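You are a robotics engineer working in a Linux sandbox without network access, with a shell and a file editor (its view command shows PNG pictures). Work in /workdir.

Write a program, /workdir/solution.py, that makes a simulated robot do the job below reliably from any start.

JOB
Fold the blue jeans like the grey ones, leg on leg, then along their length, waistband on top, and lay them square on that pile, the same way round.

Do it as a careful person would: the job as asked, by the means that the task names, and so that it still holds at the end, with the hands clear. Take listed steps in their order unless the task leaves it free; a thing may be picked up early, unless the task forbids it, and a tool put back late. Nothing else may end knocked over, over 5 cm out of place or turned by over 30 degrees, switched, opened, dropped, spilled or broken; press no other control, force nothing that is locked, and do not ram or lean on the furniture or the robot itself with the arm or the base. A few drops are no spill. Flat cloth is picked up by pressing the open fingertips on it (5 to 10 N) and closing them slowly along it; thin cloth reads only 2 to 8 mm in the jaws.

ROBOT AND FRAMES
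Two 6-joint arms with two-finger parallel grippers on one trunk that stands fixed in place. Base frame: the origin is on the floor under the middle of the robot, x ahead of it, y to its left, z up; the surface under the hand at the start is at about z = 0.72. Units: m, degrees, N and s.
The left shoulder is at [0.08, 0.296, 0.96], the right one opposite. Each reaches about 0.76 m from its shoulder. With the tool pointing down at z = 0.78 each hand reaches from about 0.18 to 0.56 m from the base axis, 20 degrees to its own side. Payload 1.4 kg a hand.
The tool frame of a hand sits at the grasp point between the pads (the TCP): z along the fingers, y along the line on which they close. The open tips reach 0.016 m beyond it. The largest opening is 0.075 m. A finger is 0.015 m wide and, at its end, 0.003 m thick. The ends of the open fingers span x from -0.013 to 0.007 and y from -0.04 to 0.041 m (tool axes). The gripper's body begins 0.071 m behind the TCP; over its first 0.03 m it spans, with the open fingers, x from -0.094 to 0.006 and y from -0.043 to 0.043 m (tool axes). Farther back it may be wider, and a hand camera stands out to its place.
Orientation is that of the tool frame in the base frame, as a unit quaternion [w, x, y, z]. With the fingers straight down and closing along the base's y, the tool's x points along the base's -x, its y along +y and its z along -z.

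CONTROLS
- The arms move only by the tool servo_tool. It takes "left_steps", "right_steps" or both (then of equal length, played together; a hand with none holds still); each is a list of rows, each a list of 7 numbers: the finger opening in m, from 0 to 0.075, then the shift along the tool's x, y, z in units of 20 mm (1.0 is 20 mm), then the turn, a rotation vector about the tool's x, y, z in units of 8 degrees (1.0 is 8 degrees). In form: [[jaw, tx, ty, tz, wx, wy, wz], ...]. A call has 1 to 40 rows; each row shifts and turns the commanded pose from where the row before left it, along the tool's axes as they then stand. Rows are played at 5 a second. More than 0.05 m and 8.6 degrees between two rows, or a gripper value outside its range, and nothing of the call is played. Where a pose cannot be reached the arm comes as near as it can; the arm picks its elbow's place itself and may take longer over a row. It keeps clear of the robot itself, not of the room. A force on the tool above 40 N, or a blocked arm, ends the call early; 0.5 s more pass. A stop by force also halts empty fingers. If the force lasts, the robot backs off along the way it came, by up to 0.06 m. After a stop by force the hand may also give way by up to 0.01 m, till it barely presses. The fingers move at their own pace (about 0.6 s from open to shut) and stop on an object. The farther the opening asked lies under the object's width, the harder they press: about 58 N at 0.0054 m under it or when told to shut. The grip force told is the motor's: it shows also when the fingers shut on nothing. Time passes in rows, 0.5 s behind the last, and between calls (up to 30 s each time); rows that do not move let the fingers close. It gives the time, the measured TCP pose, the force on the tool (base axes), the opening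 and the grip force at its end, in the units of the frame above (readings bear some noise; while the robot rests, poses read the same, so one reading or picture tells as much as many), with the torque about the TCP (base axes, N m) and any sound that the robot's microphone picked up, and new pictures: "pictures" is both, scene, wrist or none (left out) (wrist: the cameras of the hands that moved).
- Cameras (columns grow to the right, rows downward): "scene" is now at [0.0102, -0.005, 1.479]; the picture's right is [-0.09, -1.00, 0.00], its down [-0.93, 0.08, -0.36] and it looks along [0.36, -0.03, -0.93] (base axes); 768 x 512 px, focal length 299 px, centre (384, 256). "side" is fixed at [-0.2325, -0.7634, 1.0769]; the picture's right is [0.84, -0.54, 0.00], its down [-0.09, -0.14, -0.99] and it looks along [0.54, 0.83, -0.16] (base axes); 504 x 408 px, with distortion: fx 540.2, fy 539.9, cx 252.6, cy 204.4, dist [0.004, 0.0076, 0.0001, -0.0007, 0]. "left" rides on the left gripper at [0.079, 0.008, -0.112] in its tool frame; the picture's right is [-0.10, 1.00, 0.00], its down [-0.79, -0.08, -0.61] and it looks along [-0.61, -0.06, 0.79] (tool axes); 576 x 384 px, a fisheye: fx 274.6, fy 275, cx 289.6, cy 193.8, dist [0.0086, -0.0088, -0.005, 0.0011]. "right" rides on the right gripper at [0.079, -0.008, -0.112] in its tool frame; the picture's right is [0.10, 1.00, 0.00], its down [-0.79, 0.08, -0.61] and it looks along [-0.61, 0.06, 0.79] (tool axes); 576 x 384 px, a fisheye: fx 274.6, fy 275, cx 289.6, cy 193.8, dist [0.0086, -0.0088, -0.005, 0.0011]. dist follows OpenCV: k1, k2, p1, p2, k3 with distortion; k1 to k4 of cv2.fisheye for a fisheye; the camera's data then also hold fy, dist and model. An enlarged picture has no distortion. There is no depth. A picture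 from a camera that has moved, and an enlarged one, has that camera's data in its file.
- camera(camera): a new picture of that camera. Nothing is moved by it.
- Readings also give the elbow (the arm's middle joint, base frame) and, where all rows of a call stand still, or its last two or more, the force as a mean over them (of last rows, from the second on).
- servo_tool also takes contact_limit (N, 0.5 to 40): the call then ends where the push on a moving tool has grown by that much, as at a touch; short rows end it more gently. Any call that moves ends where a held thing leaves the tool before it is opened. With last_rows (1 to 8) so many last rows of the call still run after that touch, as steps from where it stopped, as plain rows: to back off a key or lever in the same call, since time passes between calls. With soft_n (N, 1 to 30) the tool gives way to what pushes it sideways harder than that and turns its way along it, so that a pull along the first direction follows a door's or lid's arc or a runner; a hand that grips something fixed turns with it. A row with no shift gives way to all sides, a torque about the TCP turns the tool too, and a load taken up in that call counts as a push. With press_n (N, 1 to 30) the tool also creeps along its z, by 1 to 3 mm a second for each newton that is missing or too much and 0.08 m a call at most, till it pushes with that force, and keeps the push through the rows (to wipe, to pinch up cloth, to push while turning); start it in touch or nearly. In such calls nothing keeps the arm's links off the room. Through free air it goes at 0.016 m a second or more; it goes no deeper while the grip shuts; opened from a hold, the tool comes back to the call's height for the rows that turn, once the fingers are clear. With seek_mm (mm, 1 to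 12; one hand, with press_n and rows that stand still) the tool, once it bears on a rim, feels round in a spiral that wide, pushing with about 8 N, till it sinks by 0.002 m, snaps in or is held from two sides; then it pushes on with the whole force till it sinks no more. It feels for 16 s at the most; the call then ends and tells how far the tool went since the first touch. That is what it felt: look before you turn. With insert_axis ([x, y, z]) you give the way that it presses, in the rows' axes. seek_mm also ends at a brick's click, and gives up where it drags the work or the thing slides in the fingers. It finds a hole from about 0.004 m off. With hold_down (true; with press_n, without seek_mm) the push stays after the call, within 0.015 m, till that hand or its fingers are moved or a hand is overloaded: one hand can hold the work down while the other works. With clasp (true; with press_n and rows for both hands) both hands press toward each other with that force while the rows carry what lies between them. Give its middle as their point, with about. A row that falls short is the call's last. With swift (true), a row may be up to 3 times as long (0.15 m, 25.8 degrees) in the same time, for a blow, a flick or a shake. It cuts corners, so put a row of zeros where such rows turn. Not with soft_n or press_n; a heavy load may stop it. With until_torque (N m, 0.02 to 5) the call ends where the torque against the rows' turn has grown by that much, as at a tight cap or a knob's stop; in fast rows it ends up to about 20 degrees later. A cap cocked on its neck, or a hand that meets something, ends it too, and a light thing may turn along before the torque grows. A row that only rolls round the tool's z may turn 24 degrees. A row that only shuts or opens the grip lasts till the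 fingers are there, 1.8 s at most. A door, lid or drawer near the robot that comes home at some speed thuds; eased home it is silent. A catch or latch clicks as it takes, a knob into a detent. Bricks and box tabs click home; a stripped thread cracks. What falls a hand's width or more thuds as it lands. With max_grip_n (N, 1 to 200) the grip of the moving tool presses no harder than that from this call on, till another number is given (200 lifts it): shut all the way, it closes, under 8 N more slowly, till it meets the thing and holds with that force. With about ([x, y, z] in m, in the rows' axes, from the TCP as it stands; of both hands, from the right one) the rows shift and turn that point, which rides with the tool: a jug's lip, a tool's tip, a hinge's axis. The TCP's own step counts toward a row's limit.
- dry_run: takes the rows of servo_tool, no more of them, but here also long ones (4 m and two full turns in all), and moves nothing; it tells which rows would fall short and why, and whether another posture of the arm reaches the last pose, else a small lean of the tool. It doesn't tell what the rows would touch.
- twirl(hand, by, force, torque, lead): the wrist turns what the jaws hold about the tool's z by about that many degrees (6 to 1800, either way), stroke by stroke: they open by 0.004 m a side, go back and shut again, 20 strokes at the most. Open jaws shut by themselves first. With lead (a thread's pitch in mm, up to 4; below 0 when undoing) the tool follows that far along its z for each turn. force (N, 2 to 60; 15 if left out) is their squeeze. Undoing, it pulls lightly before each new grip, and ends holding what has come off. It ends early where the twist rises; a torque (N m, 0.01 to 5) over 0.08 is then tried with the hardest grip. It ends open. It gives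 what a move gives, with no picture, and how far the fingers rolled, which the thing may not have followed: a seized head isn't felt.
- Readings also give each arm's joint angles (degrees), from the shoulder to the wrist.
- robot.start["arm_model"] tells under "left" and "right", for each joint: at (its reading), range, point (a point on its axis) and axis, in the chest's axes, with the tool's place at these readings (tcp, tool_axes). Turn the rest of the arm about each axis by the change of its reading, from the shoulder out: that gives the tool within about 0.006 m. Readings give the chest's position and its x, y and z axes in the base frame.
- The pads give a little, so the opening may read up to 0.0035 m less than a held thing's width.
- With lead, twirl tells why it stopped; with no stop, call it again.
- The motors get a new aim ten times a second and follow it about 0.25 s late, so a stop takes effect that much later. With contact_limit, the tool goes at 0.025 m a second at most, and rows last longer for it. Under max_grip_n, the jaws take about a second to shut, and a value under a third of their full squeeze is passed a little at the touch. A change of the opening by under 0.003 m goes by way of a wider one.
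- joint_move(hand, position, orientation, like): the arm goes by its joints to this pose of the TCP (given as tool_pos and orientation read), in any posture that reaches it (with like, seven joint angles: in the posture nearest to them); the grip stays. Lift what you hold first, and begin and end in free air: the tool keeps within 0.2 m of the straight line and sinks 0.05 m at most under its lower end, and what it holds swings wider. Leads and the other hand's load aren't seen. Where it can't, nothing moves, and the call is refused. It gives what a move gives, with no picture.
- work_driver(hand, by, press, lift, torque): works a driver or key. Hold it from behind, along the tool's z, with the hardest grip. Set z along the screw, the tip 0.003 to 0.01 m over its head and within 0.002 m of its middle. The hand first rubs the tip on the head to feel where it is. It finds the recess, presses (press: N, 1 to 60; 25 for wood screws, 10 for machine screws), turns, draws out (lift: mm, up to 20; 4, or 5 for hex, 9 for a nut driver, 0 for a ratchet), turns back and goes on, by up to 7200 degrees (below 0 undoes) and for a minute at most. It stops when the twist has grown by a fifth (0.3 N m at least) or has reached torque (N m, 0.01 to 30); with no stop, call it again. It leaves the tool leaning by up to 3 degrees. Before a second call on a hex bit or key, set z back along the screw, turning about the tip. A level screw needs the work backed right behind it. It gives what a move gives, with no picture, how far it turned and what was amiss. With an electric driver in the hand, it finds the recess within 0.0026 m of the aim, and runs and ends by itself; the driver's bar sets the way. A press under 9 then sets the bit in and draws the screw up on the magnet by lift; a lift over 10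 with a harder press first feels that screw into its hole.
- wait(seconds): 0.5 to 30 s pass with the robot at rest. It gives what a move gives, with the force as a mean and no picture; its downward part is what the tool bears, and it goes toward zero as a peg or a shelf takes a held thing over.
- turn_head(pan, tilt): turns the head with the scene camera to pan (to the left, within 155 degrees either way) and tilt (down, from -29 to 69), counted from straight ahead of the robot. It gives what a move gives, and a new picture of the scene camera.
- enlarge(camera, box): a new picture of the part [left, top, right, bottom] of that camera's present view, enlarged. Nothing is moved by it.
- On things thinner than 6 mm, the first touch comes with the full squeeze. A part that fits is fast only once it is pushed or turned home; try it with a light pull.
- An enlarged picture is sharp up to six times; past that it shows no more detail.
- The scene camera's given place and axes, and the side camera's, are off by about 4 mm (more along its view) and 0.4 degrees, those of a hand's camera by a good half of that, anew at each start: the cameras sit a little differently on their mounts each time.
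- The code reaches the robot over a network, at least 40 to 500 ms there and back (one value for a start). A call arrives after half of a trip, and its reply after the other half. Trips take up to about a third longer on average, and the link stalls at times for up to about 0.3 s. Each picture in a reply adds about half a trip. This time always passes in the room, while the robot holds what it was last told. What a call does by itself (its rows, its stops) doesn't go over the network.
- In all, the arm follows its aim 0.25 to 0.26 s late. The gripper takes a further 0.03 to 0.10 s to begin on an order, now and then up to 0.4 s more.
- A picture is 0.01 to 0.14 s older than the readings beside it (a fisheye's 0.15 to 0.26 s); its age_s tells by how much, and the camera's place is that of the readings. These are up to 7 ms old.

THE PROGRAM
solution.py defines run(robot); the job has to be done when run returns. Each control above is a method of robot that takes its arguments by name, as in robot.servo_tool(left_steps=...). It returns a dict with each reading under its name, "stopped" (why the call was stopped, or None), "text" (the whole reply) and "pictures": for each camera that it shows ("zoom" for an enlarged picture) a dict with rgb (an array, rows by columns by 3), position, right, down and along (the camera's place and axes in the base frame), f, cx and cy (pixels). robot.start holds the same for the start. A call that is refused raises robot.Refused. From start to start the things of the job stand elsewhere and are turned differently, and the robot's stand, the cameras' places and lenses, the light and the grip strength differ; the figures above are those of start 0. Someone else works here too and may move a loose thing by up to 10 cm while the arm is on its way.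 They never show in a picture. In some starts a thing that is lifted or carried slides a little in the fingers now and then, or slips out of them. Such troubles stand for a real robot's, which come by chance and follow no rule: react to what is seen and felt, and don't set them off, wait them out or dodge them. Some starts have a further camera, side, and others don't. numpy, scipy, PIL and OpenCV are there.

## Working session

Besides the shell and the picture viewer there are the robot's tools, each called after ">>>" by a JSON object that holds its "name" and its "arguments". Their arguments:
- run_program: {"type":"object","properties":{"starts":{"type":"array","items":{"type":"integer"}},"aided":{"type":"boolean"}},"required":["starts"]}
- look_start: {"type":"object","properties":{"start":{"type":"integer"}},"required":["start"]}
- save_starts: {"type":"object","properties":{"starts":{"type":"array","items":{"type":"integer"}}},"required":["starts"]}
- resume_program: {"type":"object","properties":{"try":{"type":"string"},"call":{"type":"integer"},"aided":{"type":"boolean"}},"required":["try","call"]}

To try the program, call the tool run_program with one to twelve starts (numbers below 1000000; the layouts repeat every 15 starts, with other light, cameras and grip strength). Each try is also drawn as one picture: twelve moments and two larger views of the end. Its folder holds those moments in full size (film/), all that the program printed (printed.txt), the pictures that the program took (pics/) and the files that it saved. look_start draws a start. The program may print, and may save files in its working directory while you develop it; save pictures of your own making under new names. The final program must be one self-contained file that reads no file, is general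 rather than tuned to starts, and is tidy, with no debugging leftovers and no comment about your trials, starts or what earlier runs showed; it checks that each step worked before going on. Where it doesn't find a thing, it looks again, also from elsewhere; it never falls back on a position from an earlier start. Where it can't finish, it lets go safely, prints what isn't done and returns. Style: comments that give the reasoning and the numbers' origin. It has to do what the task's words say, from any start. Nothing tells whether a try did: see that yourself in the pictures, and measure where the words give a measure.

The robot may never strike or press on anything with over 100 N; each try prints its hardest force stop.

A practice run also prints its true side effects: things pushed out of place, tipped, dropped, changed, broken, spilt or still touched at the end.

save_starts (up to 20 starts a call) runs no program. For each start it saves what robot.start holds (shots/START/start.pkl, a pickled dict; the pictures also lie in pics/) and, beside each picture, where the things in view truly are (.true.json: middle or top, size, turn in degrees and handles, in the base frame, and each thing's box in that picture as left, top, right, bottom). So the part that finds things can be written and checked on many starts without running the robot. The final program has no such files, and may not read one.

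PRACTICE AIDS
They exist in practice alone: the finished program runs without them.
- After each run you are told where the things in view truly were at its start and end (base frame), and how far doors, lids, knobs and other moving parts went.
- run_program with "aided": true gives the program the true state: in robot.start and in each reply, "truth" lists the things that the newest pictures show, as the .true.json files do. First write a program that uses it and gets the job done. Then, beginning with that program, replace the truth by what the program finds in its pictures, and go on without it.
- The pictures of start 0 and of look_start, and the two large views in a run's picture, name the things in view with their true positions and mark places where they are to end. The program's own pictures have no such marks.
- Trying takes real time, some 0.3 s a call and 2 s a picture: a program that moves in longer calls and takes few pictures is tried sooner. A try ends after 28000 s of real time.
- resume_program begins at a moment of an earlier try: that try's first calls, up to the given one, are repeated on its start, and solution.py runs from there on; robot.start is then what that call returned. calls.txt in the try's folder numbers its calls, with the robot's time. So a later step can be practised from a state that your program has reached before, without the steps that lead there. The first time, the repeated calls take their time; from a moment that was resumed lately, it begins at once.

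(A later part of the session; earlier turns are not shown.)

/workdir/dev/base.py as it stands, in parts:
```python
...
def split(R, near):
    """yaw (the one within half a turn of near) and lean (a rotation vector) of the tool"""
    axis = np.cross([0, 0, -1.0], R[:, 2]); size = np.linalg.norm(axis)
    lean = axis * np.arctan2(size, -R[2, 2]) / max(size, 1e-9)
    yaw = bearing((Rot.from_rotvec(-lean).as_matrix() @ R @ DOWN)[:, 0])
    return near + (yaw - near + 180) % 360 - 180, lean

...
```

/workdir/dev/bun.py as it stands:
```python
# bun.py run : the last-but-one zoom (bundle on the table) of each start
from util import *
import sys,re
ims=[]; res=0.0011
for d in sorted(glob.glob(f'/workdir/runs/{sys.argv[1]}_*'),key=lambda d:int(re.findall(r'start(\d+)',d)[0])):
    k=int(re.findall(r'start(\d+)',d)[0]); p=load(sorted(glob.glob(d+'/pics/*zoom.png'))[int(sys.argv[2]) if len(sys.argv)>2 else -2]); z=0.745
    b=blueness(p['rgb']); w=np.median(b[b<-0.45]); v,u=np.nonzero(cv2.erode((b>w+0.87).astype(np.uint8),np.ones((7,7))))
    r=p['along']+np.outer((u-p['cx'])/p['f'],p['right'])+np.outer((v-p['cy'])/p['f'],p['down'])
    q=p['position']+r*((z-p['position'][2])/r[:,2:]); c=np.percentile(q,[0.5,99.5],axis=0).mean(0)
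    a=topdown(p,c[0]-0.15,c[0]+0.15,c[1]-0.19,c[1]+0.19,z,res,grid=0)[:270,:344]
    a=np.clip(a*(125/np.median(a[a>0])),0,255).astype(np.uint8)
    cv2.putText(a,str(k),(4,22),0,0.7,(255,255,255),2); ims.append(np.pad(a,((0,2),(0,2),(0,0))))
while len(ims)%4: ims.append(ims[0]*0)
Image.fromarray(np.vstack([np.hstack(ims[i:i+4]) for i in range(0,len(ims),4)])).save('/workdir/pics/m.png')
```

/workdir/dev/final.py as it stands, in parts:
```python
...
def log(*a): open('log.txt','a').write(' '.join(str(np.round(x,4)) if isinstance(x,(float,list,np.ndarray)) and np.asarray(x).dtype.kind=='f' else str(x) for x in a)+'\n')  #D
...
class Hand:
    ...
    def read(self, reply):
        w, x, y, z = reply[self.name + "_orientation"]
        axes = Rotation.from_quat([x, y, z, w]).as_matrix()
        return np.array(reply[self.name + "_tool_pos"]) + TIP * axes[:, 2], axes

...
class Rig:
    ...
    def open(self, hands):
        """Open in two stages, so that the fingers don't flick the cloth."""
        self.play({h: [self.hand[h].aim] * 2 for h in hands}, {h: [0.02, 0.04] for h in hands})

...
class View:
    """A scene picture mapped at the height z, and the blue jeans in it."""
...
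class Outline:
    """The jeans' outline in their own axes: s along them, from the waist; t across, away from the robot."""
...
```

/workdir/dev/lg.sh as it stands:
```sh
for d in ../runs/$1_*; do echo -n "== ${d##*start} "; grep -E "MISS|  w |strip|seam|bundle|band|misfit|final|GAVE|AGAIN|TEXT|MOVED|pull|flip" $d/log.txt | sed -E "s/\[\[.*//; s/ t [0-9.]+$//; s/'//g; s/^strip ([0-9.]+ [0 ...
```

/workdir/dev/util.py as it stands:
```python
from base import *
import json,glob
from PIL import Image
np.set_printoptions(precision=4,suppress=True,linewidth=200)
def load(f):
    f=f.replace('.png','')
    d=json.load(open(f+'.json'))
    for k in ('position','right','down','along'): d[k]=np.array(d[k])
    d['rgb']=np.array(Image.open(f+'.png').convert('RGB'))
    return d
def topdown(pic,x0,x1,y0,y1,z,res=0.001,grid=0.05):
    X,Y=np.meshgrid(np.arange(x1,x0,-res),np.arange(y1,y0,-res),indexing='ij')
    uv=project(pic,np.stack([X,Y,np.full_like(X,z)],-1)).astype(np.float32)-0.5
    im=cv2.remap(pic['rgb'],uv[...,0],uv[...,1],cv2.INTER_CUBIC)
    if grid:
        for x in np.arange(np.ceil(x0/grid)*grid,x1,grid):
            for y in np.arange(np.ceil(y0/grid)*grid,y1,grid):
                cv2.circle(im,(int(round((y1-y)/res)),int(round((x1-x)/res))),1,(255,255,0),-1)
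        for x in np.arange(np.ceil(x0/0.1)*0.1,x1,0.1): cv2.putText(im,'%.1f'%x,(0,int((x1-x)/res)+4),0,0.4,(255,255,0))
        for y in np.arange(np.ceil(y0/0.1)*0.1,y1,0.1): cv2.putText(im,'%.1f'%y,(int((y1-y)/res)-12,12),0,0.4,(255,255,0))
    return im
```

```bash
cd /workdir/dev; bash lg.sh 037 | cut -c100-900; echo; cat ../runs/037_start245/log.txt; cat ../runs/037_start253/log.txt
```

```text
[L] [0.0048]; w [R] [0.0036]; pull 0.075 ;bundle 0.2613 0.0479 0.1893 -93.9088; band [0.0181 0.0347 0.0213]; w [R] [0.0145]; flip 180; misfit [-0.0064 -0.0179] -1.0212;final [-0.004 -0.0151] 0.2046; band [0.0499 0.0933 0.0744];
 [L] [0.0053]; w [R] [0.0049]; pull 0.075 ;bundle 0.2816 0.0513 0.1979 -90.4947; band [0.0954 0.0732 0.0599]; w [R] [0.0145]; flip 180; misfit [ 0.0128 -0.0088] -5.6455;final [ 0.0024 -0.0084] -5.6194; band [0.0811 0.0755 0.0601];
94; 50:32; 24:104;strip 0.722 0.114; 54:87; 53:30; 25:112;strip 0.7226 0.1138; w [L] [0.0047]; w [R] [0.002]; MISS [R]; w [R] [0.0024]; MISS [R]; w [R] [0.0024]; MISS [R]; w [R] [0.0041]; pull 0.275 ;bundle 0.2679 0.0498 0.1957 -91.7032; band [0.0071 0.0238 0.0444]; w [R] [0.0139]; flip 180; misfit [ 0.0323 -0.009] -7.6885; misfit [-0.0104 0.001] -3.5711;final [-0.0174 -0.0075] -11.4242; band [0. 0.0524 0.065 ];
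0.0028]; MISS [R]; w [R] [0.0045]; pull 0.125 ;bundle 0.2675 0.0486 0.191 -93.2667; band [0.0248 0.0099 0.0361]; w [R] [0.014]; flip 0; misfit [-0.0182 0.0155] -5.4485; misfit [ 0.0029 -0.0005] -4.8517;final [ 0.0028 -0.0014] -6.8089; band [0.0709 0.0923 0.0909];
.1051; 51:75; 107:18; 28:88;strip 0.7204 0.105; 40:97; 112:24; 26:83; w [L] [0.0085]; w [R] [0.0025]; MISS [R]; w [R] [0.0041]; pull 0.000 ;bundle 0.2672 0.0457 0.1919 -94.1624; band [0.0198 0.0349 0.0133]; w [R] [0.0128]; flip 0; misfit [-0.002 -0.0024] 4.3384;final [-0.0032 -0.0013] 3.5377; band [0.0154 0.0945 0.1063];
strip 0.7192 0.1151; 47:95; 48:28; 24:133;strip 0.7192 0.1151; 47:97; 46:34; 24:135;strip 0.7202 0.1151; w [L] [0.0038]; MISS [L]; w [L] [0.0061]; TEXT [stopped in row 3 (R hand): the force on the tool passed its limit at 40 N (the readings are from after the stop); the commanded pose is now the measured one]; w [R] [0.0018]; MISS [R]; w [R] [0.0031]; pull 0.025 ;bundle 0.2791 0.0521 0.1997 -98.5873; band [0.0079 0.0075 0.0249]; w [R] [0.0129]; flip 0; misfit [-0.0347 0.0074] -12.3743; misfit [-0.0223 -0.0006] -12.3992; misfit [-0.0129 -0.0063] -11.9354;final [ 0.0029 -0.0019] 3.5972; band [0. 0.0008 0.0053];
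 w [L] [0.006]; w [R] [0.0025]; MISS [R]; w [R] [0.0061]; pull 0.150 ;bundle 0.2694 0.048 0.1878 -94.1261; band [0.0335 0.0237 0.0811]; w [R] [0.0132]; flip 180; misfit [-0.0063 -0.0027] -4.6822;final [-0.0056 -0.0008] -4.4406; band [0.0517 0.0929 0.0893];
1062; 106:11; 77:3; 16:74; w [L] [0.0059]; w [R] [0.0068]; pull 0.000 ;bundle 0.2624 0.0412 0.1751 -93.8295; band [0.0235 0.0984 0.0102]; w [R] [0.0145]; flip 0; misfit [-0.0043 0.0175] 2.3276;final [-0.0044 0.0161] -1.0893; band [0.072 0.0798 0.0447];
 [L] [0.0065]; w [R] [0.0049]; pull 0.000 ;bundle 0.2651 0.0463 0.1829 -96.0208; band [0.0681 0.0461 0.0456]; w [R] [0.0128]; flip 0; misfit [-0.0241 -0.0014] -1.0817; misfit [-0.0084 -0.0014] -1.7259;final [-0.0001 -0.0016] -1.0756; band [0.0486 0.0897 0.1135];
12;strip 0.7031 0.1031; 135:77; 93:70; 3:20;strip 0.7018 0.1153; 117:5; 114:3; 2:4; w [L] [0.0044]; w [R] [0.0029]; MISS [R]; w [R] [0.0024]; MISS [R]; w [R] [0.0038]; pull 0.000 ;bundle 0.2501 0.0517 0.2322 -87.8246; band [0.0055 0.1155 0.0661]; w [R] [0.0141]; flip 0; misfit [-0.0065 0.0022] 6.9406;final [-0.0029 0.0003] 7.0709; band [0.0022 0.0775 0.0764];
6; w [L] [0.006]; w [R] [0.0024]; MISS [R]; w [R] [0.0036]; pull 0.075 ;bundle 0.2801 0.048 0.1807 -92.7769; band [0.0561 0.0638 0.0752]; TEXT [stopped in row 2 (R hand): the force on the tool passed its limit at 40 N (the readings are from after the stop); the commanded pose is now the measured one]; w [R] [0.0134]; flip 180; misfit [-0.0085 -0.0026] -10.7364; misfit [-0.0007 -0.0007] -5.4539;final [0.0001 0.0024] -4.0461; band [0.0377 0.0983 0.0853];
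31]; pull 0.250 ;bundle 0.2727 0.0529 0.2098 -88.5015; band [0.0272 0.1087 0.0111]; w [R] [0.013]; flip 180; misfit [-0. -0.0158] -1.6952;final [ 0.0049 -0.0144] 1.509; band [0.0254 0.1119 0.085 ];

pile [ 0.3743 -0.5759  0.    ] -23.1986 0.2631 [-0.1161  0.0611]
  settle l [ 0.0275 -0.003 ] F [ 3.9  0.  13.3] trim 0.0
  settle r [ 0.021 -0.003] F [-1.   0.   8.2] trim 0.0
  settle l [ 0.003  -0.0045] F [-4.6  0.2 11.6] trim 2.2
  settle r [ 0.001 -0.003] F [ 0.8 -0.9  7.7] trim 0.1
  w ['left', 'right'] [0.002  0.0035] t 26.2
  MISS ['left']
  settle l [-0.001  -0.0165] F [ 6.4 -0.5 13.2] trim -0.1
  settle l [ 0.004 -0.004] F [0.1 1.  9.8] trim 2.4
  w ['left'] [0.0044] t 41.4
  off [ 0.0184 -0.0136  0.    ] [ 0.0155  0.0023 -0.    ] drift 0.0139 -0.002
strip 0.7182 0.115 -96.1444 [0.145  0.1747 0.184  0.1729 0.1527 0.125 ]
  seam 0.27: 46 mm, 95
  seam 0.07: 46 mm, 24
  seam 0.53: 24 mm, 138
strip 0.7192 0.1151 -96.4848 [0.1447 0.1746 0.1821 0.1733 0.1526 0.1247]
  seam 0.27: 47 mm, 95
  seam 0.07: 48 mm, 28
  seam 0.53: 24 mm, 133
strip 0.7192 0.1151 -96.4871 [0.145  0.1748 0.1833 0.1726 0.1531 0.1245]
  seam 0.27: 47 mm, 97
  seam 0.07: 46 mm, 34
  seam 0.53: 24 mm, 135
strip 0.7202 0.1151 -96.8439 [0.145  0.1735 0.1816 0.1735 0.1531 0.1245]
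pile [ 0.3744 -0.5757  0.    ] -22.9887 0.2634 [-0.1155  0.0626]
  settle l [0.001] F [1.6 0.3 6.1] trim 0.0
  w ['left'] [0.0038] t 136.5
  MISS ['left']
  settle l [-0.008] F [2.2 0.7 7.2] trim 0.0
  settle l [-0.0035] F [-0.7  1.3  7.4] trim 0.2
  w ['left'] [0.0061] t 151.7
  extra 0.188 head -96.8 room 0.066
  settle r [-0.001] F [-4.7  0.7 17.7] trim 0.0
   TEXT ['stopped in row 3 (right hand): the force on the tool passed its limit at 40 N (the readings are from after the stop); the commanded pose is now the measured one']
  w ['right'] [0.0018] t 162.6
  MISS ['right']
  settle r [-0.0005] F [ 0.6  2.1 11.2] trim 0.0
  w ['right'] [0.0031] t 173.0
  extra -0.008 head -94.5 room 0.066
  pull 0.025 [[15.0, 0.02]]
bundle 0.2791 0.0521 0.1997 -98.5873
  band [0.0079 0.0075 0.0249]
pile [ 0.3744 -0.5761  0.    ] -22.9887 0.2631 [-0.1154  0.0602]
  settle r [-0.0095] F [ 1.3 -1.1 10. ] trim 0.0
  settle r [-0.001] F [ 0.9 -2.4  9.3] trim 0.0
  w ['right'] [0.0129] t 226.9
  near far 0.2252 0.4159 flip 0 hang 0.2206 aside -0.008
  bared 0.0
  misfit [-0.0347  0.0074  0.    ] -12.3743 t 243.3
  misfit [-0.0223 -0.0006  0.    ] -12.3992 t 256.3
  misfit [-0.0129 -0.0063  0.    ] -11.9354 t 269.3
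final [ 0.0029 -0.0019  0.    ] 3.5972
  band [0.     0.0008 0.0053]
pile [ 0.374 -0.485  0.   ] 9.0903 0.2663 [-0.1971 -0.0302]
  settle l [0.019 0.016] F [-0.8 -0.2  6.9] trim 0.0
  settle r [0.034  0.0015] F [ 3.1 -0.1 10.8] trim 0.0
  settle l [0.001  0.0035] F [ 2.8 -1.1  8.9] trim -1.4
  settle r [ 0.0025 -0.001 ] F [ 5.2  0.4 12. ] trim 2.7
  w ['left', 'right'] [0.0028 0.0021] t 21.2
  MISS ['right']
  settle r [ 0.002  -0.0105] F [ 6.1 -1.2 12.4] trim -0.2
  settle r [-0.001 -0.003] F [-8.4  0.2 11.8] trim 2.6
  w ['right'] [0.0042] t 33.6
  off [ 0.0139  0.0188 -0.    ] [0.0226 0.0106 0.    ] drift 0.0056 -0.0008
strip 0.7159 0.1091 -95.5188 [0.1348 0.1643 0.1782 0.1689 0.1428 0.1254]
  seam 0.27: 19 mm, 82
  seam 0.07: 23 mm, 54
  seam 0.53: 18 mm, 116
pile [ 0.3741 -0.4853  0.    ] 8.5308 0.267 [-0.1972 -0.031 ]
  settle l [-0.0085] F [-1.3  0.5  9. ] trim 0.0
  settle l [-0.002] F [-1.6  1.2  9.1] trim 0.0
  w ['left'] [0.006] t 67.3
  extra 0.177 head -95.5 room 0.079
  settle r [0.0055] F [ 0.7 -0.2  2.8] trim 0.0
  settle r [0.001] F [-0.9  1.2  2.5] trim 0.9
  w ['right'] [0.0024] t 81.0
  MISS ['right']
  settle r [-0.0045] F [0.2 1.2 2.4] trim 1.6
  w ['right'] [0.0036] t 89.8
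  extra 0.002 head -93.6 room 0.079
  pull 0.075 [[27.15, 0.0], [22.6, 0.02], [18.52, 0.05], [15.0, 0.08]]
bundle 0.2801 0.048 0.1807 -92.7769
  band [0.0561 0.0638 0.0752]
pile [ 0.3745 -0.4858  0.    ] 8.1301 0.2664 [-0.1965 -0.0286]
  settle r [-0.0385] F [-1.2 -1.7 13.7] trim 0.0
  settle r [-0.0115] F [-0.8 -0.5 15. ] trim 0.0
  settle r [-0.0025] F [-2.1 -1.1 14.3] trim 0.0
   TEXT ['stopped in row 2 (right hand): the force on the tool passed its limit at 40 N (the readings are from after the stop); the commanded pose is now the measured one']
  w ['right'] [0.0134] t 142.6
  near far 0.2197 0.3944 flip 180 hang 0.2209 aside -0.008
  bared 0.0
  misfit [-0.0085 -0.0026  0.    ] -10.7364 t 162.1
  misfit [-0.0007 -0.0007  0.    ] -5.4539 t 173.8
final [0.0001 0.0024 0.    ] -4.0461
  band [0.0377 0.0983 0.0853]
```

```bash
cd /workdir/dev; python3 bun.py 037
```

```text
(no output)
```

View /workdir/pics/m.png

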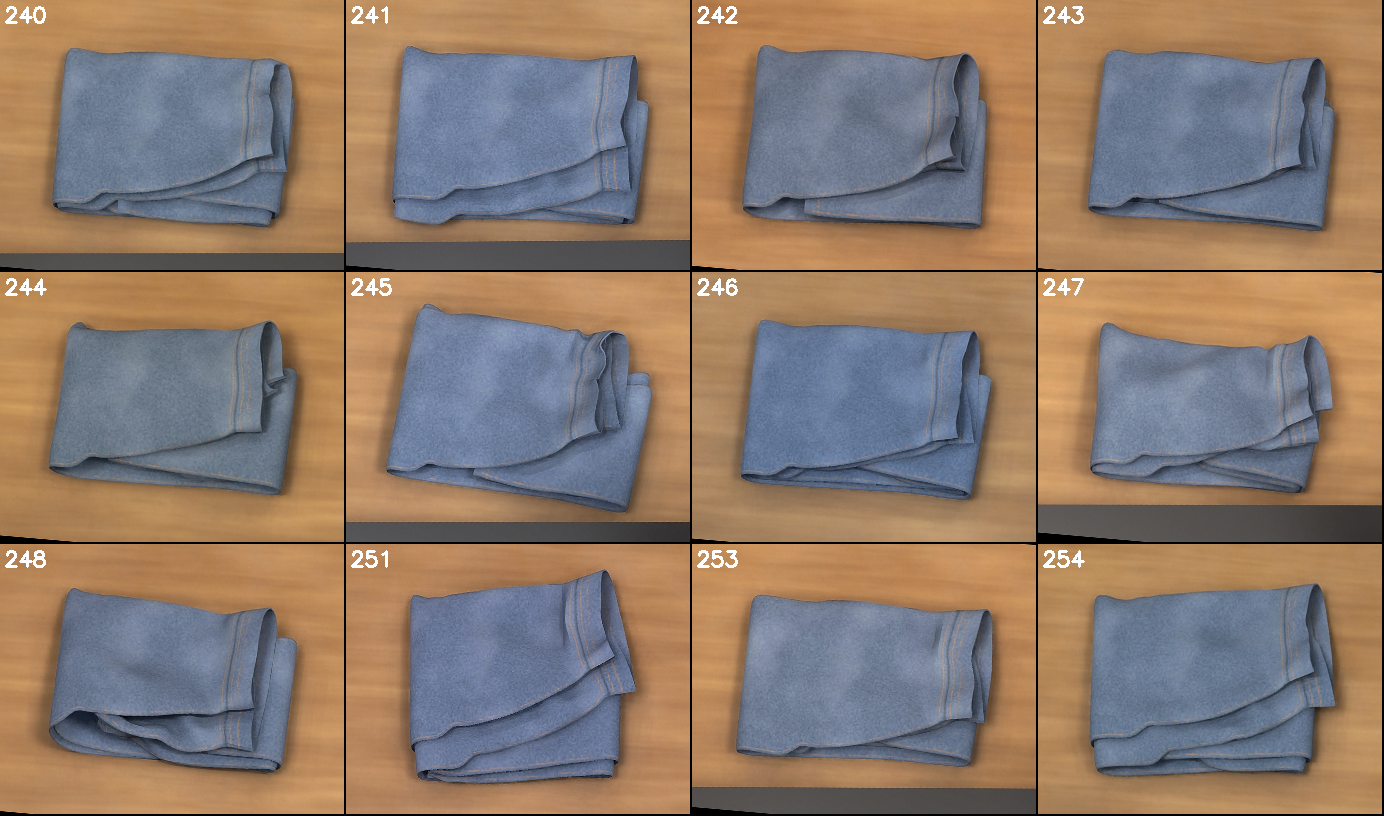

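```bash
cd /workdir/dev; cat > c1.py <<'E'
import re,numpy as np
top={240:-9,241:-22,242:-33,243:-33,244:-36,245:-50,246:-27,247:0,248:-42,251:-11,253:0,254:0}
X=[]
for k,v in top.items():
    L=open(f'../runs/037_start{k}/log.txt').read().split('\n')
    off=[float(x) for x in re.findall(r'-?\d+\.\d*',[l for l in L if l.startswith('  off')][0])]
    i=[n for n,l in enumerate(L) if l.startswith('pile')][1]
    seg=L[i:]; j=[n for n,l in enumerate(seg) if 'extra' in l][0]
    st=[float(re.findall(r'-?\d+\.\d*',l)[0]) for l in seg[:j] if 'settle' in l]
    w=[l for l in seg[:j] if '  w ' in l]
    pull=[l for l in L if 'pull' in l][0][:13]
    print(k,v,'offS %.0f'%(-1000*off[1]),st,[re.findall(r'\[(0\.\d+)\]',x)[0] for x in w],pull)
    X.append((v,-1000*off[1]))
X=np.array(X); print(np.corrcoef(X.T)[0,1],np.polyfit(X[:,1],X[:,0],1))
E
python3 c1.py; grep -h "settle r \[[-0-9. ]*\] F" ../runs/037_*/log.txt | grep -v "settle r \[ *[-0-9.]* \+[-0-9.]\+ *\]" | head -70
```

```text
240 -9 offS -8 [-0.0025, -0.0115, -0.0015] ['0.0038', '0.0048']   pull 0.075 
241 -22 offS 17 [-0.019, -0.0035] ['0.0053']   pull 0.075 
242 -33 offS 9 [-0.0095, -0.003] ['0.0047']   pull 0.275 
243 -33 offS -14 [0.008, 0.0045] ['0.0061']   pull 0.125 
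244 -36 offS 21 [-0.002] ['0.0085']   pull 0.000 
245 -50 offS 14 [0.001, -0.008, -0.0035] ['0.0038', '0.0061']   pull 0.025 
246 -27 offS -7 [-0.0065, -0.0015] ['0.006']   pull 0.150 
247 0 offS -7 [-0.007, -0.0005] ['0.0059']   pull 0.000 
248 -42 offS 15 [-0.0115, -0.0025] ['0.0065']   pull 0.000 
251 -11 offS -1 [0.004] ['0.0044']   pull 0.000 
253 0 offS -19 [-0.0085, -0.002] ['0.006']   pull 0.075 
254 0 offS -20 [0.002] ['0.0048']   pull 0.250 
-0.7140931532590633 [ -0.87190793 -21.84400767]
  settle r [0.0045] F [-0.9 -0.5  5.9] trim 0.0
  settle r [-0.015] F [ 1.1 -1.3  9. ] trim 0.0
  settle r [-0.001] F [0.6 0.7 8.4] trim 0.0
  settle r [-0.0015] F [ 0.5 -1.8  4.9] trim 0.0
  settle r [-0.0135] F [ 0.3 -2.5 15.7] trim 0.0
  settle r [0.] F [-0.6 -0.9 11.9] trim 0.0
  settle r [0.0225] F [ 2.  -0.9  6.2] trim 0.0
  settle r [-0.0015] F [ 1.5 -1.3  8. ] trim 0.0
  settle r [-0.0095] F [-0.6 -0.4  7.9] trim 0.0
  settle r [-0.0025] F [-1.6 -1.1  8.1] trim 0.1
  settle r [0.] F [1.3 0.5 9.2] trim 0.6
  settle r [-0.006] F [-0.2 -0.1  8.4] trim 1.0
  settle r [-0.0005] F [-1.1 -1.6  8.6] trim 1.0
  settle r [-0.0105] F [0.1 0.1 8.5] trim 0.0
  settle r [-0.0025] F [ 1.4  1.  10.3] trim 0.0
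  settle r [-0.0025] F [-1.   0.2  7.1] trim 0.0
  settle r [-0.0085] F [0.5 0.3 8. ] trim 0.0
  settle r [-0.0035] F [ 2.2 -1.9  8.9] trim 0.0
  settle r [-0.0115] F [2.4 0.7 7.8] trim 0.0
  settle r [-0.006] F [ 2.3 -0.9  8.5] trim 0.0
  settle r [-0.002] F [-2.2 -2.1  8.2] trim 0.0
  settle r [-0.003] F [ 1.8 -1.4  6.8] trim 0.0
  settle r [-0.0125] F [2.  2.2 8.6] trim 0.0
  settle r [-0.003] F [0.4 0.1 9.2] trim 0.0
  settle r [-0.0075] F [-0.1 -2.4  8.1] trim 0.0
  settle r [-0.0015] F [ 1.3 -0.9  7.5] trim 0.0
  settle r [-0.001] F [-4.7  0.7 17.7] trim 0.0
  settle r [-0.0005] F [ 0.6  2.1 11.2] trim 0.0
  settle r [-0.0095] F [ 1.3 -1.1 10. ] trim 0.0
  settle r [-0.001] F [ 0.9 -2.4  9.3] trim 0.0
  settle r [0.0115] F [ 0.2 -2.   6.4] trim 0.0
  settle r [0.005] F [0.1 0.6 5.3] trim 0.8
  settle r [0.0025] F [0.9 2.3 5.9] trim 1.2
  settle r [-0.0095] F [0.6 0.2 5.9] trim 1.2
  settle r [-0.0035] F [-0.2 -2.3  7. ] trim 2.1
  settle r [-0.022] F [ 0.3 -0.8 12.8] trim 0.0
  settle r [-0.0045] F [-0.5 -1.3 10.9] trim 0.0
  settle r [0.0005] F [-2.4  1.   6.6] trim 0.0
  settle r [-0.0095] F [ 1.8 -1.4  9.1] trim 0.0
  settle r [-0.0035] F [-0.8 -1.6  8.3] trim 0.0
  settle r [0.005] F [ 0.2 -0.8  7.5] trim 0.0
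  settle r [0.004] F [-0.6  2.6  6.5] trim 0.0
  settle r [0.0195] F [ 1.  -0.8  8. ] trim 0.0
  settle r [-0.01] F [2.2 2.  8.6] trim 0.0
  settle r [-0.0015] F [ 2.3 -1.2  8.2] trim 0.0
  settle r [-0.005] F [-1.8 -0.7 11.6] trim 0.0
  settle r [-0.0055] F [-3.2  0.8 18.6] trim 0.0
  settle r [-0.003] F [-4.6 -0.7 17.2] trim 0.0
  settle r [-0.008] F [-0.3  2.   9.7] trim 0.0
  settle r [-0.004] F [ 0.3 -1.7  9.8] trim 0.0
  settle r [-0.026] F [1.8 0.3 6.6] trim 0.0
  settle r [-0.008] F [ 1.4 -0.6  7.2] trim 0.0
  settle r [-0.001] F [-0.3 -1.1  8.9] trim 0.0
  settle r [0.0055] F [ 0.7 -0.2  2.8] trim 0.0
  settle r [0.001] F [-0.9  1.2  2.5] trim 0.9
  settle r [-0.0045] F [0.2 1.2 2.4] trim 1.6
  settle r [-0.0385] F [-1.2 -1.7 13.7] trim 0.0
  settle r [-0.0115] F [-0.8 -0.5 15. ] trim 0.0
  settle r [-0.0025] F [-2.1 -1.1 14.3] trim 0.0
  settle r [-0.0075] F [-0.9  1.7  6.4] trim 0.0
  settle r [-0.0025] F [-0.1 -2.8  6.9] trim 0.0
  settle r [-0.021] F [2.2 0.1 9.4] trim 0.0
  settle r [0.001] F [-0.1  0.1  7.9] trim 0.0
```

```bash
cd /workdir/dev; ls ../runs/037_start245 ../runs/037_start245/pics | head -60; head -40 ../runs/037_start245/calls.txt | cut -c1-220; cat ../runs/037_start245/printed.txt | head -30
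```

```text
../runs/037_start245:
calls.txt
film
film.png
log.txt
pics
printed.txt
solution.py

../runs/037_start245/pics:
000_left.json
000_left.png
000_right.json
000_right.png
000_scene.json
000_scene.png
000_side.json
000_side.png
002_scene.json
002_scene.png
003_scene.json
003_scene.png
004_scene.json
004_scene.png
008_left.json
008_left.png
008_right.json
008_right.png
010_left.json
010_left.png
010_right.json
010_right.png
017_left.json
017_left.png
020_left.json
020_left.png
024_scene.json
024_scene.png
035_scene.json
035_scene.png
036_zoom.json
036_zoom.png
043_scene.json
043_scene.png
044_zoom.json
044_zoom.png
051_scene.json
051_scene.png
052_zoom.json
052_zoom.png
059_scene.json
059_scene.png
060_scene.json
060_scene.png
063_left.json
063_left.png
070_left.json
070_left.png
072_left.json
072_left.png
1 4.2 s servo_tool
2 5.7 s turn_head
3 6.3 s camera
4 7.2 s camera
5 9.9 s servo_tool
6 13.3 s servo_tool
7 15.6 s servo_tool
8 17.8 s servo_tool
9 20.2 s servo_tool
10 23.8 s servo_tool
11 26.2 s servo_tool
12 27.9 s servo_tool
13 29.1 s servo_tool
14 31.8 s servo_tool
15 33.8 s servo_tool
16 36.1 s servo_tool
17 39.5 s servo_tool
18 41.4 s servo_tool
19 41.7 s camera
20 44.5 s servo_tool
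21 49.8 s servo_tool
22 52.3 s servo_tool
23 54.0 s servo_tool
24 55.4 s servo_tool
25 58.2 s servo_tool
26 63.5 s servo_tool
27 63.9 s camera
28 64.5 s enlarge
29 67.4 s servo_tool
30 72.5 s servo_tool
31 76.6 s servo_tool
32 83.1 s servo_tool
33 83.5 s camera
34 84.2 s enlarge
35 86.9 s servo_tool
36 92.1 s servo_tool
37 96.2 s servo_tool
38 102.8 s servo_tool
39 103.2 s camera
40 103.9 s enlarge
Done: the jeans lie on the pile, 3 mm and 4 degrees off it.
```

```bash
cd /workdir/dev; cat > c2.py <<'E'
from util import *
import re
C=np.array([[0.10,1,0],[-0.79,0.08,-0.61],[-0.61,0.06,0.79]]); C=Rotation.from_matrix(C.T).as_matrix(); P=np.array([0.079,-0.008,-0.112])
out=[]
for d in sorted(glob.glob('../runs/037_*')):
    L=[l for l in open(d+'/log.txt') if l.startswith('  settle r')]
    F=sorted(glob.glob(d+'/pics/*_right.json'))[1:]
    if len(L)!=len(F): print('mismatch',d,len(L),len(F)); continue
    for l,f in zip(L,F):
        p=json.load(open(f)); R=np.array([p['right'],p['down'],p['along']]).T@C.T
        tip=np.array(p['position'])-R@P+0.016*R[:,2]
        v=[float(x) for x in re.findall(r'-?\d+\.\d*',l)]
        if len(v)==6: continue
        roll=np.degrees(np.arcsin(abs(R[2,1])))
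        low=tip[2]-(0.0275 if roll<17 else 0.0375)*np.sin(np.radians(roll))-0.723
        out.append((v[3],d[-3:],roll,low*1000,np.hypot(tip[0]-0.08,tip[1]+0.296),np.degrees(np.arccos(-R[2,2]))))
for o in sorted(out): print('Fz %.1f %s roll %.0f dz %.1f r %.2f lean %.0f'%o)
E
python3 c2.py
```

```text
Traceback (most recent call last):
  File "/workdir/dev/c2.py", line 3, in <module>
    C=np.array([[0.10,1,0],[-0.79,0.08,-0.61],[-0.61,0.06,0.79]]); C=Rotation.from_matrix(C.T).as_matrix(); P=np.array([0.079,-0.008,-0.112])
                                                                     ^^^^^^^^
NameError: name 'Rotation' is not defined
```

```bash
cd /workdir/dev; sed -i '2i from scipy.spatial.transform import Rotation' c2.py; python3 c2.py
```

```text
Fz 2.4 253 roll 12 dz -5.8 r 0.17 lean 17
Fz 2.5 253 roll 10 dz -3.9 r 0.16 lean 22
Fz 2.8 253 roll 9 dz -3.8 r 0.16 lean 21
Fz 4.9 241 roll 10 dz -2.6 r 0.16 lean 22
Fz 5.3 246 roll 13 dz -3.7 r 0.20 lean 13
Fz 5.9 240 roll 10 dz -0.9 r 0.16 lean 19
Fz 5.9 246 roll 13 dz -3.9 r 0.20 lean 13
Fz 5.9 246 roll 13 dz -4.2 r 0.22 lean 13
Fz 6.2 242 roll 12 dz -2.2 r 0.28 lean 12
Fz 6.4 246 roll 12 dz -4.0 r 0.20 lean 12
Fz 6.4 254 roll 12 dz -2.1 r 0.24 lean 12
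Fz 6.5 248 roll 12 dz -3.1 r 0.27 lean 12
Fz 6.6 247 roll 9 dz 2.3 r 0.17 lean 24
Fz 6.6 251 roll 20 dz -3.4 r 0.36 lean 20
Fz 6.8 244 roll 12 dz -3.4 r 0.22 lean 12
Fz 6.9 254 roll 12 dz -2.0 r 0.24 lean 12
Fz 7.0 246 roll 14 dz -4.4 r 0.22 lean 14
Fz 7.1 243 roll 12 dz -2.5 r 0.23 lean 12
Fz 7.2 251 roll 20 dz -3.1 r 0.37 lean 20
Fz 7.5 244 roll 20 dz -3.0 r 0.39 lean 20
Fz 7.5 248 roll 12 dz -3.0 r 0.27 lean 12
Fz 7.8 243 roll 19 dz -1.2 r 0.40 lean 19
Fz 7.9 242 roll 12 dz -2.2 r 0.30 lean 12
Fz 7.9 254 roll 17 dz -3.0 r 0.43 lean 19
Fz 8.0 242 roll 12 dz -2.2 r 0.29 lean 12
Fz 8.0 243 roll 12 dz -2.9 r 0.25 lean 12
Fz 8.0 248 roll 20 dz -2.3 r 0.40 lean 20
Fz 8.1 242 roll 12 dz -2.3 r 0.30 lean 12
Fz 8.1 244 roll 20 dz -3.0 r 0.39 lean 20
Fz 8.2 243 roll 20 dz -1.2 r 0.41 lean 20
Fz 8.2 248 roll 20 dz -2.5 r 0.40 lean 20
Fz 8.3 247 roll 19 dz -0.8 r 0.22 lean 20
Fz 8.4 240 roll 18 dz -2.5 r 0.34 lean 19
Fz 8.4 242 roll 13 dz -2.5 r 0.28 lean 13
Fz 8.5 242 roll 17 dz 3.6 r 0.42 lean 20
Fz 8.5 243 roll 20 dz -1.3 r 0.41 lean 20
Fz 8.6 242 roll 13 dz -2.7 r 0.28 lean 13
Fz 8.6 244 roll 12 dz -3.9 r 0.23 lean 12
Fz 8.6 248 roll 20 dz -2.6 r 0.39 lean 20
Fz 8.9 243 roll 12 dz -2.7 r 0.25 lean 12
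Fz 8.9 251 roll 20 dz -3.4 r 0.38 lean 20
Fz 9.0 240 roll 18 dz -2.4 r 0.33 lean 19
Fz 9.1 247 roll 19 dz -0.7 r 0.22 lean 20
Fz 9.2 242 roll 12 dz -1.9 r 0.27 lean 13
Fz 9.2 244 roll 12 dz -3.8 r 0.23 lean 12
Fz 9.3 245 roll 19 dz -2.6 r 0.23 lean 19
Fz 9.4 254 roll 17 dz 0.1 r 0.41 lean 19
Fz 9.7 251 roll 12 dz -3.2 r 0.23 lean 12
Fz 9.8 251 roll 12 dz -3.4 r 0.23 lean 12
Fz 10.0 245 roll 19 dz -2.3 r 0.22 lean 19
Fz 10.3 242 roll 17 dz 0.5 r 0.42 lean 20
Fz 10.9 246 roll 19 dz 2.3 r 0.40 lean 20
Fz 11.2 245 roll 10 dz 1.6 r 0.19 lean 18
Fz 11.6 251 roll 12 dz 2.3 r 0.25 lean 12
Fz 11.9 241 roll 17 dz -1.8 r 0.31 lean 19
Fz 12.8 246 roll 19 dz 2.0 r 0.39 lean 20
Fz 13.7 253 roll 18 dz 2.1 r 0.29 lean 20
Fz 14.3 253 roll 18 dz 2.2 r 0.31 lean 19
Fz 15.0 253 roll 18 dz 2.1 r 0.31 lean 19
Fz 15.7 241 roll 17 dz 1.0 r 0.30 lean 19
Fz 17.2 251 roll 12 dz 7.7 r 0.26 lean 12
Fz 17.7 245 roll 8 dz 14.0 r 0.18 lean 24
Fz 18.6 251 roll 12 dz 10.8 r 0.26 lean 12
```

```bash
cd /workdir/dev; cat > c3.py <<'E'
from util import *
import re
ims=[]
for k in (245,251):
    d=f'../runs/037_start{k}'
    L=[l for l in open(d+'/log.txt') if l.startswith('  settle r')]
    F=sorted(glob.glob(d+'/pics/*_right.png'))[1:]
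    for l,f in zip(L,F):
        v=[float(x) for x in re.findall(r'-?\d+\.\d*',l)]
        if len(v)==6: continue
        p=load(f); a=p['rgb'].copy(); cv2.putText(a,'%d Fz %.1f'%(k,v[3]),(4,22),0,0.7,(255,255,255),2); print(k,f,l.strip(),p['position'])
        if v[3]>10.5: ims.append(a)
while len(ims)%3: ims.append(ims[0]*0)
Image.fromarray(np.vstack([np.hstack(ims[i:i+3]) for i in range(0,len(ims),3)])).save('/workdir/pics/m.png')
E
python3 c3.py; cat ../runs/037_start251/log.txt | sed -n 20,45p
```

```text
245 ../runs/037_start245/pics/078_right.png settle r [-0.001] F [-4.7  0.7 17.7] trim 0.0 [ 0.2027 -0.41    0.8867]
245 ../runs/037_start245/pics/084_right.png settle r [-0.0005] F [ 0.6  2.1 11.2] trim 0.0 [ 0.1981 -0.4112  0.8694]
245 ../runs/037_start245/pics/104_right.png settle r [-0.0095] F [ 1.3 -1.1 10. ] trim 0.0 [ 0.195  -0.2331  0.8535]
245 ../runs/037_start245/pics/106_right.png settle r [-0.001] F [ 0.9 -2.4  9.3] trim 0.0 [ 0.197  -0.2259  0.8532]
251 ../runs/037_start251/pics/067_right.png settle r [-0.005] F [-1.8 -0.7 11.6] trim 0.0 [ 0.2489 -0.3441  0.8552]
251 ../runs/037_start251/pics/074_right.png settle r [-0.0055] F [-3.2  0.8 18.6] trim 0.0 [ 0.2649 -0.3448  0.8632]
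251 ../runs/037_start251/pics/076_right.png settle r [-0.003] F [-4.6 -0.7 17.2] trim 0.0 [ 0.2638 -0.337   0.861 ]
251 ../runs/037_start251/pics/082_right.png settle r [-0.008] F [-0.3  2.   9.7] trim 0.0 [ 0.2325 -0.3392  0.8496]
251 ../runs/037_start251/pics/085_right.png settle r [-0.004] F [ 0.3 -1.7  9.8] trim 0.0 [ 0.2331 -0.3321  0.8496]
251 ../runs/037_start251/pics/103_right.png settle r [-0.026] F [1.8 0.3 6.6] trim 0.0 [ 0.2964 -0.1326  0.8506]
251 ../runs/037_start251/pics/105_right.png settle r [-0.008] F [ 1.4 -0.6  7.2] trim 0.0 [ 0.2952 -0.1134  0.8511]
251 ../runs/037_start251/pics/108_right.png settle r [-0.001] F [-0.3 -1.1  8.9] trim 0.0 [ 0.296  -0.1064  0.8507]
  seam 0.53: 3 mm, 20
strip 0.7018 0.1153 -89.6144 [0.156  0.186  0.2029 0.186  0.152  0.12  ]
  seam 0.27: 117 mm, 5
  seam 0.07: 114 mm, 3
  seam 0.53: 2 mm, 4
pile [ 0.4708 -0.4691  0.    ] -21.8014 0.2604 [-0.1157  0.057 ]
  settle l [0.004] F [1.5 0.  7.2] trim 0.0
  w ['left'] [0.0044] t 103.9
  extra 0.219 head -90.4 room 0.030
  settle r [-0.005] F [-1.8 -0.7 11.6] trim 0.0
  w ['right'] [0.0029] t 116.1
  MISS ['right']
  settle r [-0.0055] F [-3.2  0.8 18.6] trim 0.0
  settle r [-0.003] F [-4.6 -0.7 17.2] trim 0.0
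  w ['right'] [0.0024] t 128.2
  MISS ['right']
  settle r [-0.008] F [-0.3  2.   9.7] trim 0.0
  settle r [-0.004] F [ 0.3 -1.7  9.8] trim 0.0
  w ['right'] [0.0038] t 140.1
  extra -0.016 head -89.8 room 0.030
  pull 0.000 [[15.0, 0.0]]
bundle 0.2501 0.0517 0.2322 -87.8246
  band [0.0055 0.1155 0.0661]
pile [ 0.4715 -0.47    0.    ] -22.8336 0.2596 [-0.1195  0.0515]
  settle r [-0.026] F [1.8 0.3 6.6] trim 0.0
  settle r [-0.008] F [ 1.4 -0.6  7.2] trim 0.0
```

View /workdir/pics/m.png

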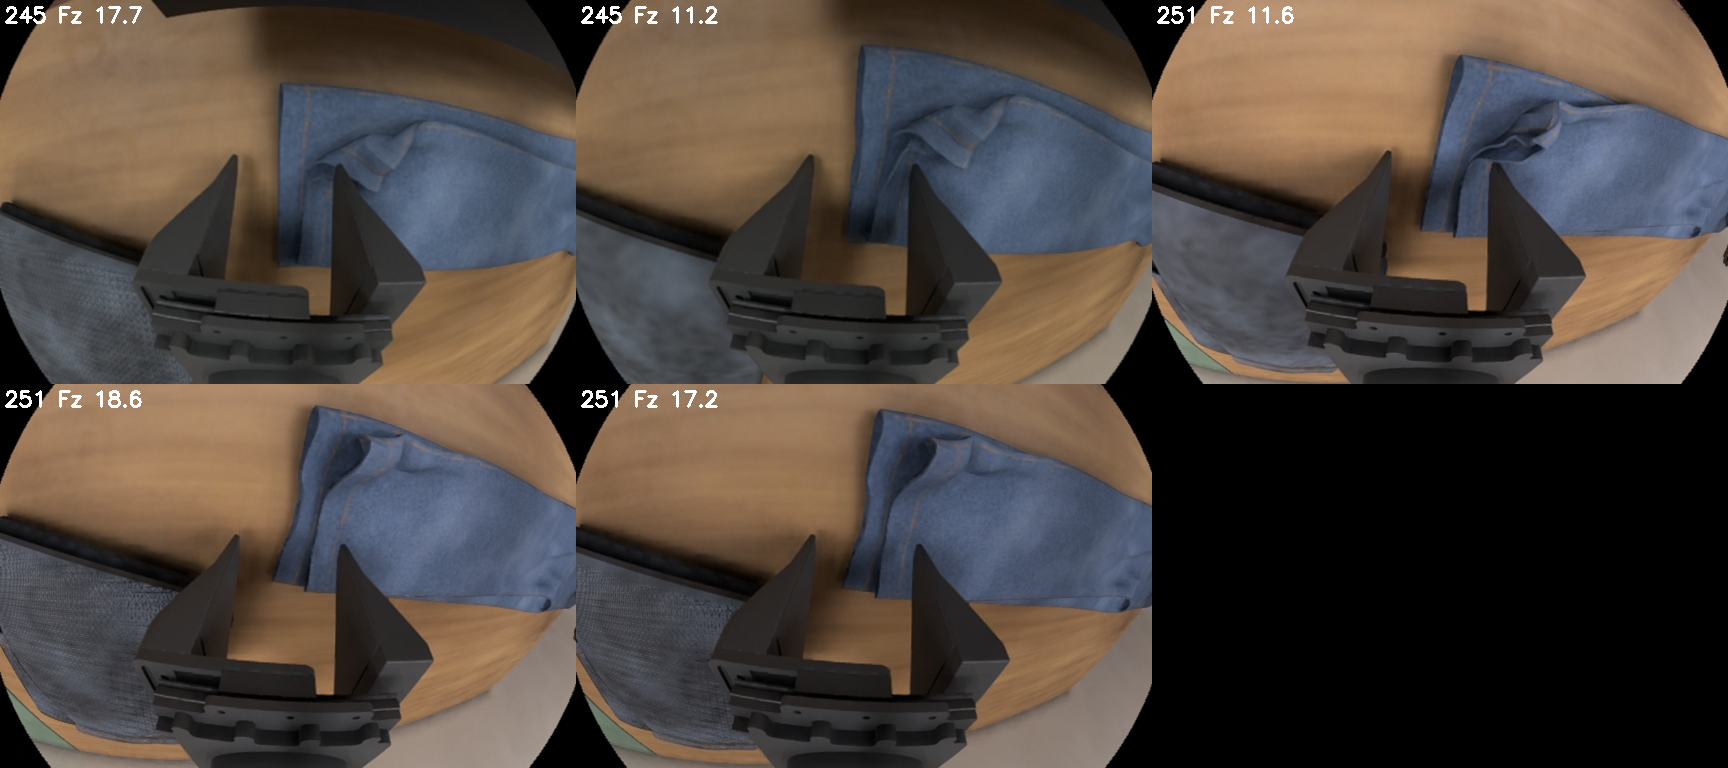

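```bash
cd /workdir/dev; for d in ../runs/037_*; do echo -n "${d##*start} "; grep -E "^strip" $d/log.txt | tail -1 | cut -c1-14 | tr '\n' ' '; grep -E "^pile" $d/log.txt | sed -n 2p | cut -c1-48 | tr '\n' ' '; grep extra $d/log.txt | tr '\n' ' '; echo; done
cat > c4.py <<'E'
from util import *
d='../runs/037_start251'
F=sorted(glob.glob(d+'/pics/*_scene.png')); print([f[-13:-10] for f in F])
ims=[topdown(load(f),0.15,0.65,-0.65,0.5,0.728,0.0017) for f in F if 50<int(f[-13:-10])<101]
while len(ims)%2: ims.append(ims[0]*0)
Image.fromarray(np.vstack([np.hstack(ims[i:i+2]) for i in range(0,len(ims),2)])).save('/workdir/pics/m.png')
E
python3 c4.py
```

```text
240 strip 0.7208 0 pile [ 0.363 -0.501  0.   ] 0.0 0.264 [-0.1691 -   extra 0.188 head -96.1 room 0.083   extra -0.011 head -95.7 room 0.083 
241 strip 0.7236 0 pile [ 0.3504 -0.4974  0.    ] 14.9314 0.2748 [-   extra 0.169 head -94.8 room 0.087   extra -0.006 head -91.9 room 0.087 
242 strip 0.7226 0 pile [ 0.403  -0.6805  0.    ] -5.1944 0.2617 [-   extra 0.194 head -96.2 room 0.092   extra -0.010 head -94.5 room 0.092 
243 strip 0.7103 0 pile [ 0.403 -0.518  0.   ] 0.0 0.26 [-0.1421  0   extra 0.185 head -95.5 room 0.099   extra -0.010 head -93.8 room 0.099 
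244 strip 0.7204 0 pile [ 0.4285 -0.3941  0.    ] -9.4623 0.265 [-0   extra 0.185 head -95.7 room 0.071   extra -0.022 head -94.6 room 0.071 
245 strip 0.7202 0 pile [ 0.3744 -0.5757  0.    ] -22.9887 0.2634 [   extra 0.188 head -96.8 room 0.066   extra -0.008 head -94.5 room 0.066 
246 strip 0.7162 0 pile [ 0.4086 -0.5378  0.    ] 1.6366 0.2611 [-0   extra 0.189 head -95.0 room 0.096   extra -0.004 head -93.1 room 0.096 
247 strip 0.7136 0 pile [ 0.3619 -0.5754  0.    ] -11.0035 0.2601 [   extra 0.188 head -96.5 room 0.084   extra -0.008 head -93.6 room 0.084 
248 strip 0.7236 0 pile [ 0.5169 -0.4402  0.    ] -16.6992 0.2628 [   extra 0.193 head -96.3 room 0.067   extra -0.018 head -96.0 room 0.067 
251 strip 0.7018 0 pile [ 0.4708 -0.4691  0.    ] -21.8014 0.2604 [   extra 0.219 head -90.4 room 0.030   extra -0.016 head -89.8 room 0.030 
253 strip 0.7159 0 pile [ 0.3741 -0.4853  0.    ] 8.5308 0.267 [-0.   extra 0.177 head -95.5 room 0.079   extra 0.002 head -93.6 room 0.079 
254 strip 0.7179 0 pile [ 0.394  -0.6208  0.    ] -2.7263 0.263 [-0   extra 0.187 head -91.9 room 0.091   extra -0.010 head -90.9 room 0.091 
['000', '002', '003', '004', '026', '037', '045', '053', '055', '064', '093', '098', '100', '113', '114', '117']
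```

View /workdir/pics/m.png

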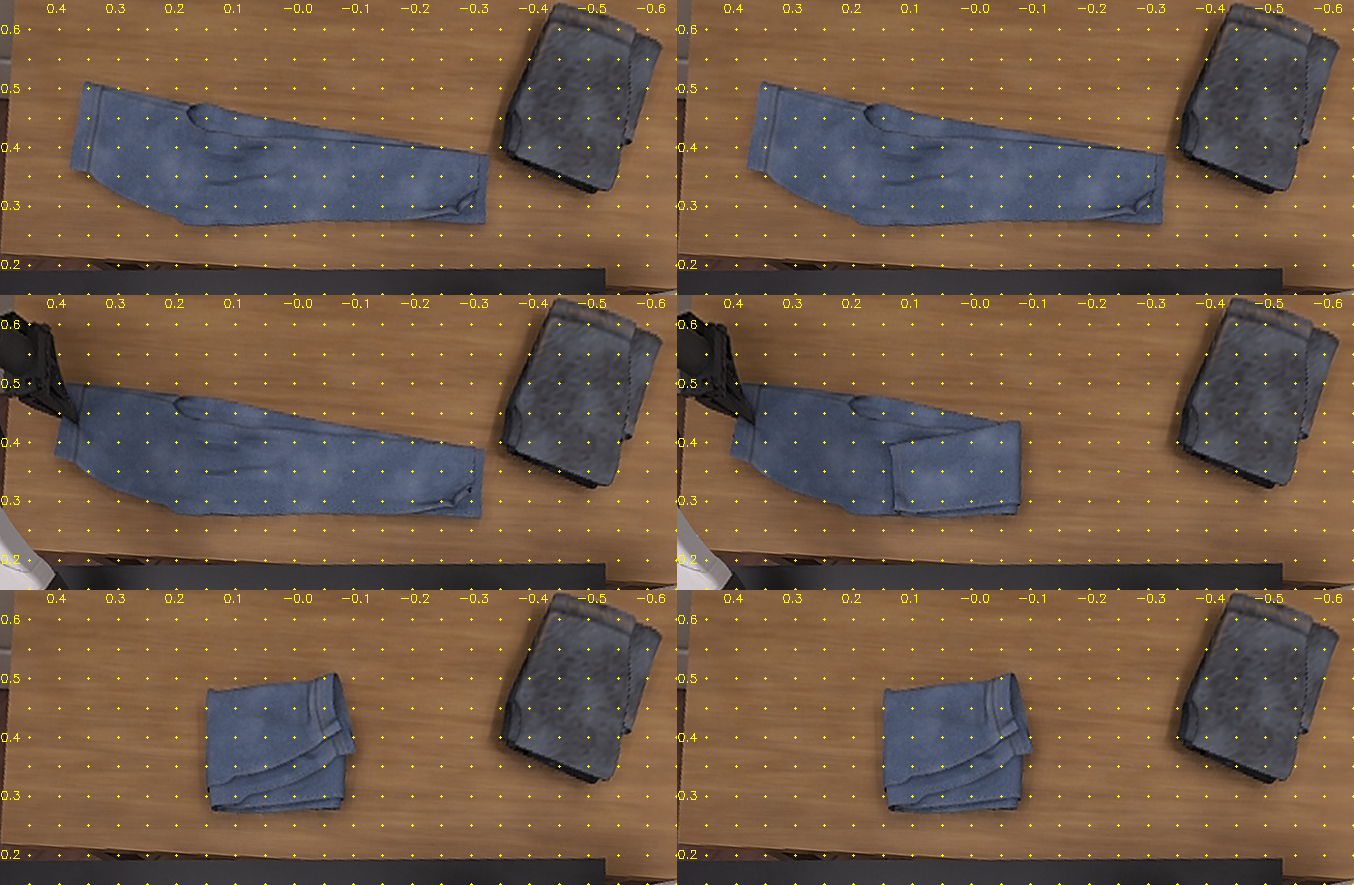

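```bash
cd /workdir/dev; cat > c5.py <<'E'
import re,glob,sys,json,numpy as np
from util import load
import final as F
for d in sorted(glob.glob(f'../runs/{sys.argv[1]}_*')):
    pull=float(re.findall(r'pull (\S+)',open(d+'/log.txt').read())[0])
    R=sorted(glob.glob(d+'/pics/*_scene.png')); ends=[]
    for f in R[4:]:
        v=F.View(load(f))
        if not v.blue.any(): continue
        o=F.Outline(v.blue,-94)
        if 0.4<o.length<0.62: ends.append((o.end,o.start))
    print(d[-3:],pull,np.round(ends,3).tolist(), 'lost %.3f'%(pull+0.01-(ends[0][0]-ends[-1][0])) if len(ends)>1 else '')
E
python3 c5.py 037
```

```text
240 0.075 [[0.105, -0.41], [0.048, -0.483]] lost 0.029
241 0.075 [[0.13, -0.405], [0.079, -0.48], [0.947, 0.511]] lost 0.901
242 0.275 [[0.273, -0.217], [0.027, -0.505]] lost 0.040
243 0.125 [[0.106, -0.379], [0.022, -0.5], [0.93, 0.419]] lost 0.958
244 0.0 [[-0.008, -0.496], [0.739, 0.29]] lost 0.757
245 0.025 [[0.184, -0.324], [0.18, -0.349]] lost 0.031
246 0.15 [[0.14, -0.364], [0.016, -0.522], [0.922, 0.494]] lost 0.942
247 0.0 [[0.181, -0.327]] 
248 0.0 [[0.041, -0.458]] 
251 0.0 [[0.059, -0.431], [0.786, 0.331]] lost 0.737
253 0.075 [[0.133, -0.387], [0.085, -0.463], [0.885, 0.448]] lost 0.837
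254 0.25 [[0.217, -0.29], [-0.012, -0.547]] lost 0.031
```

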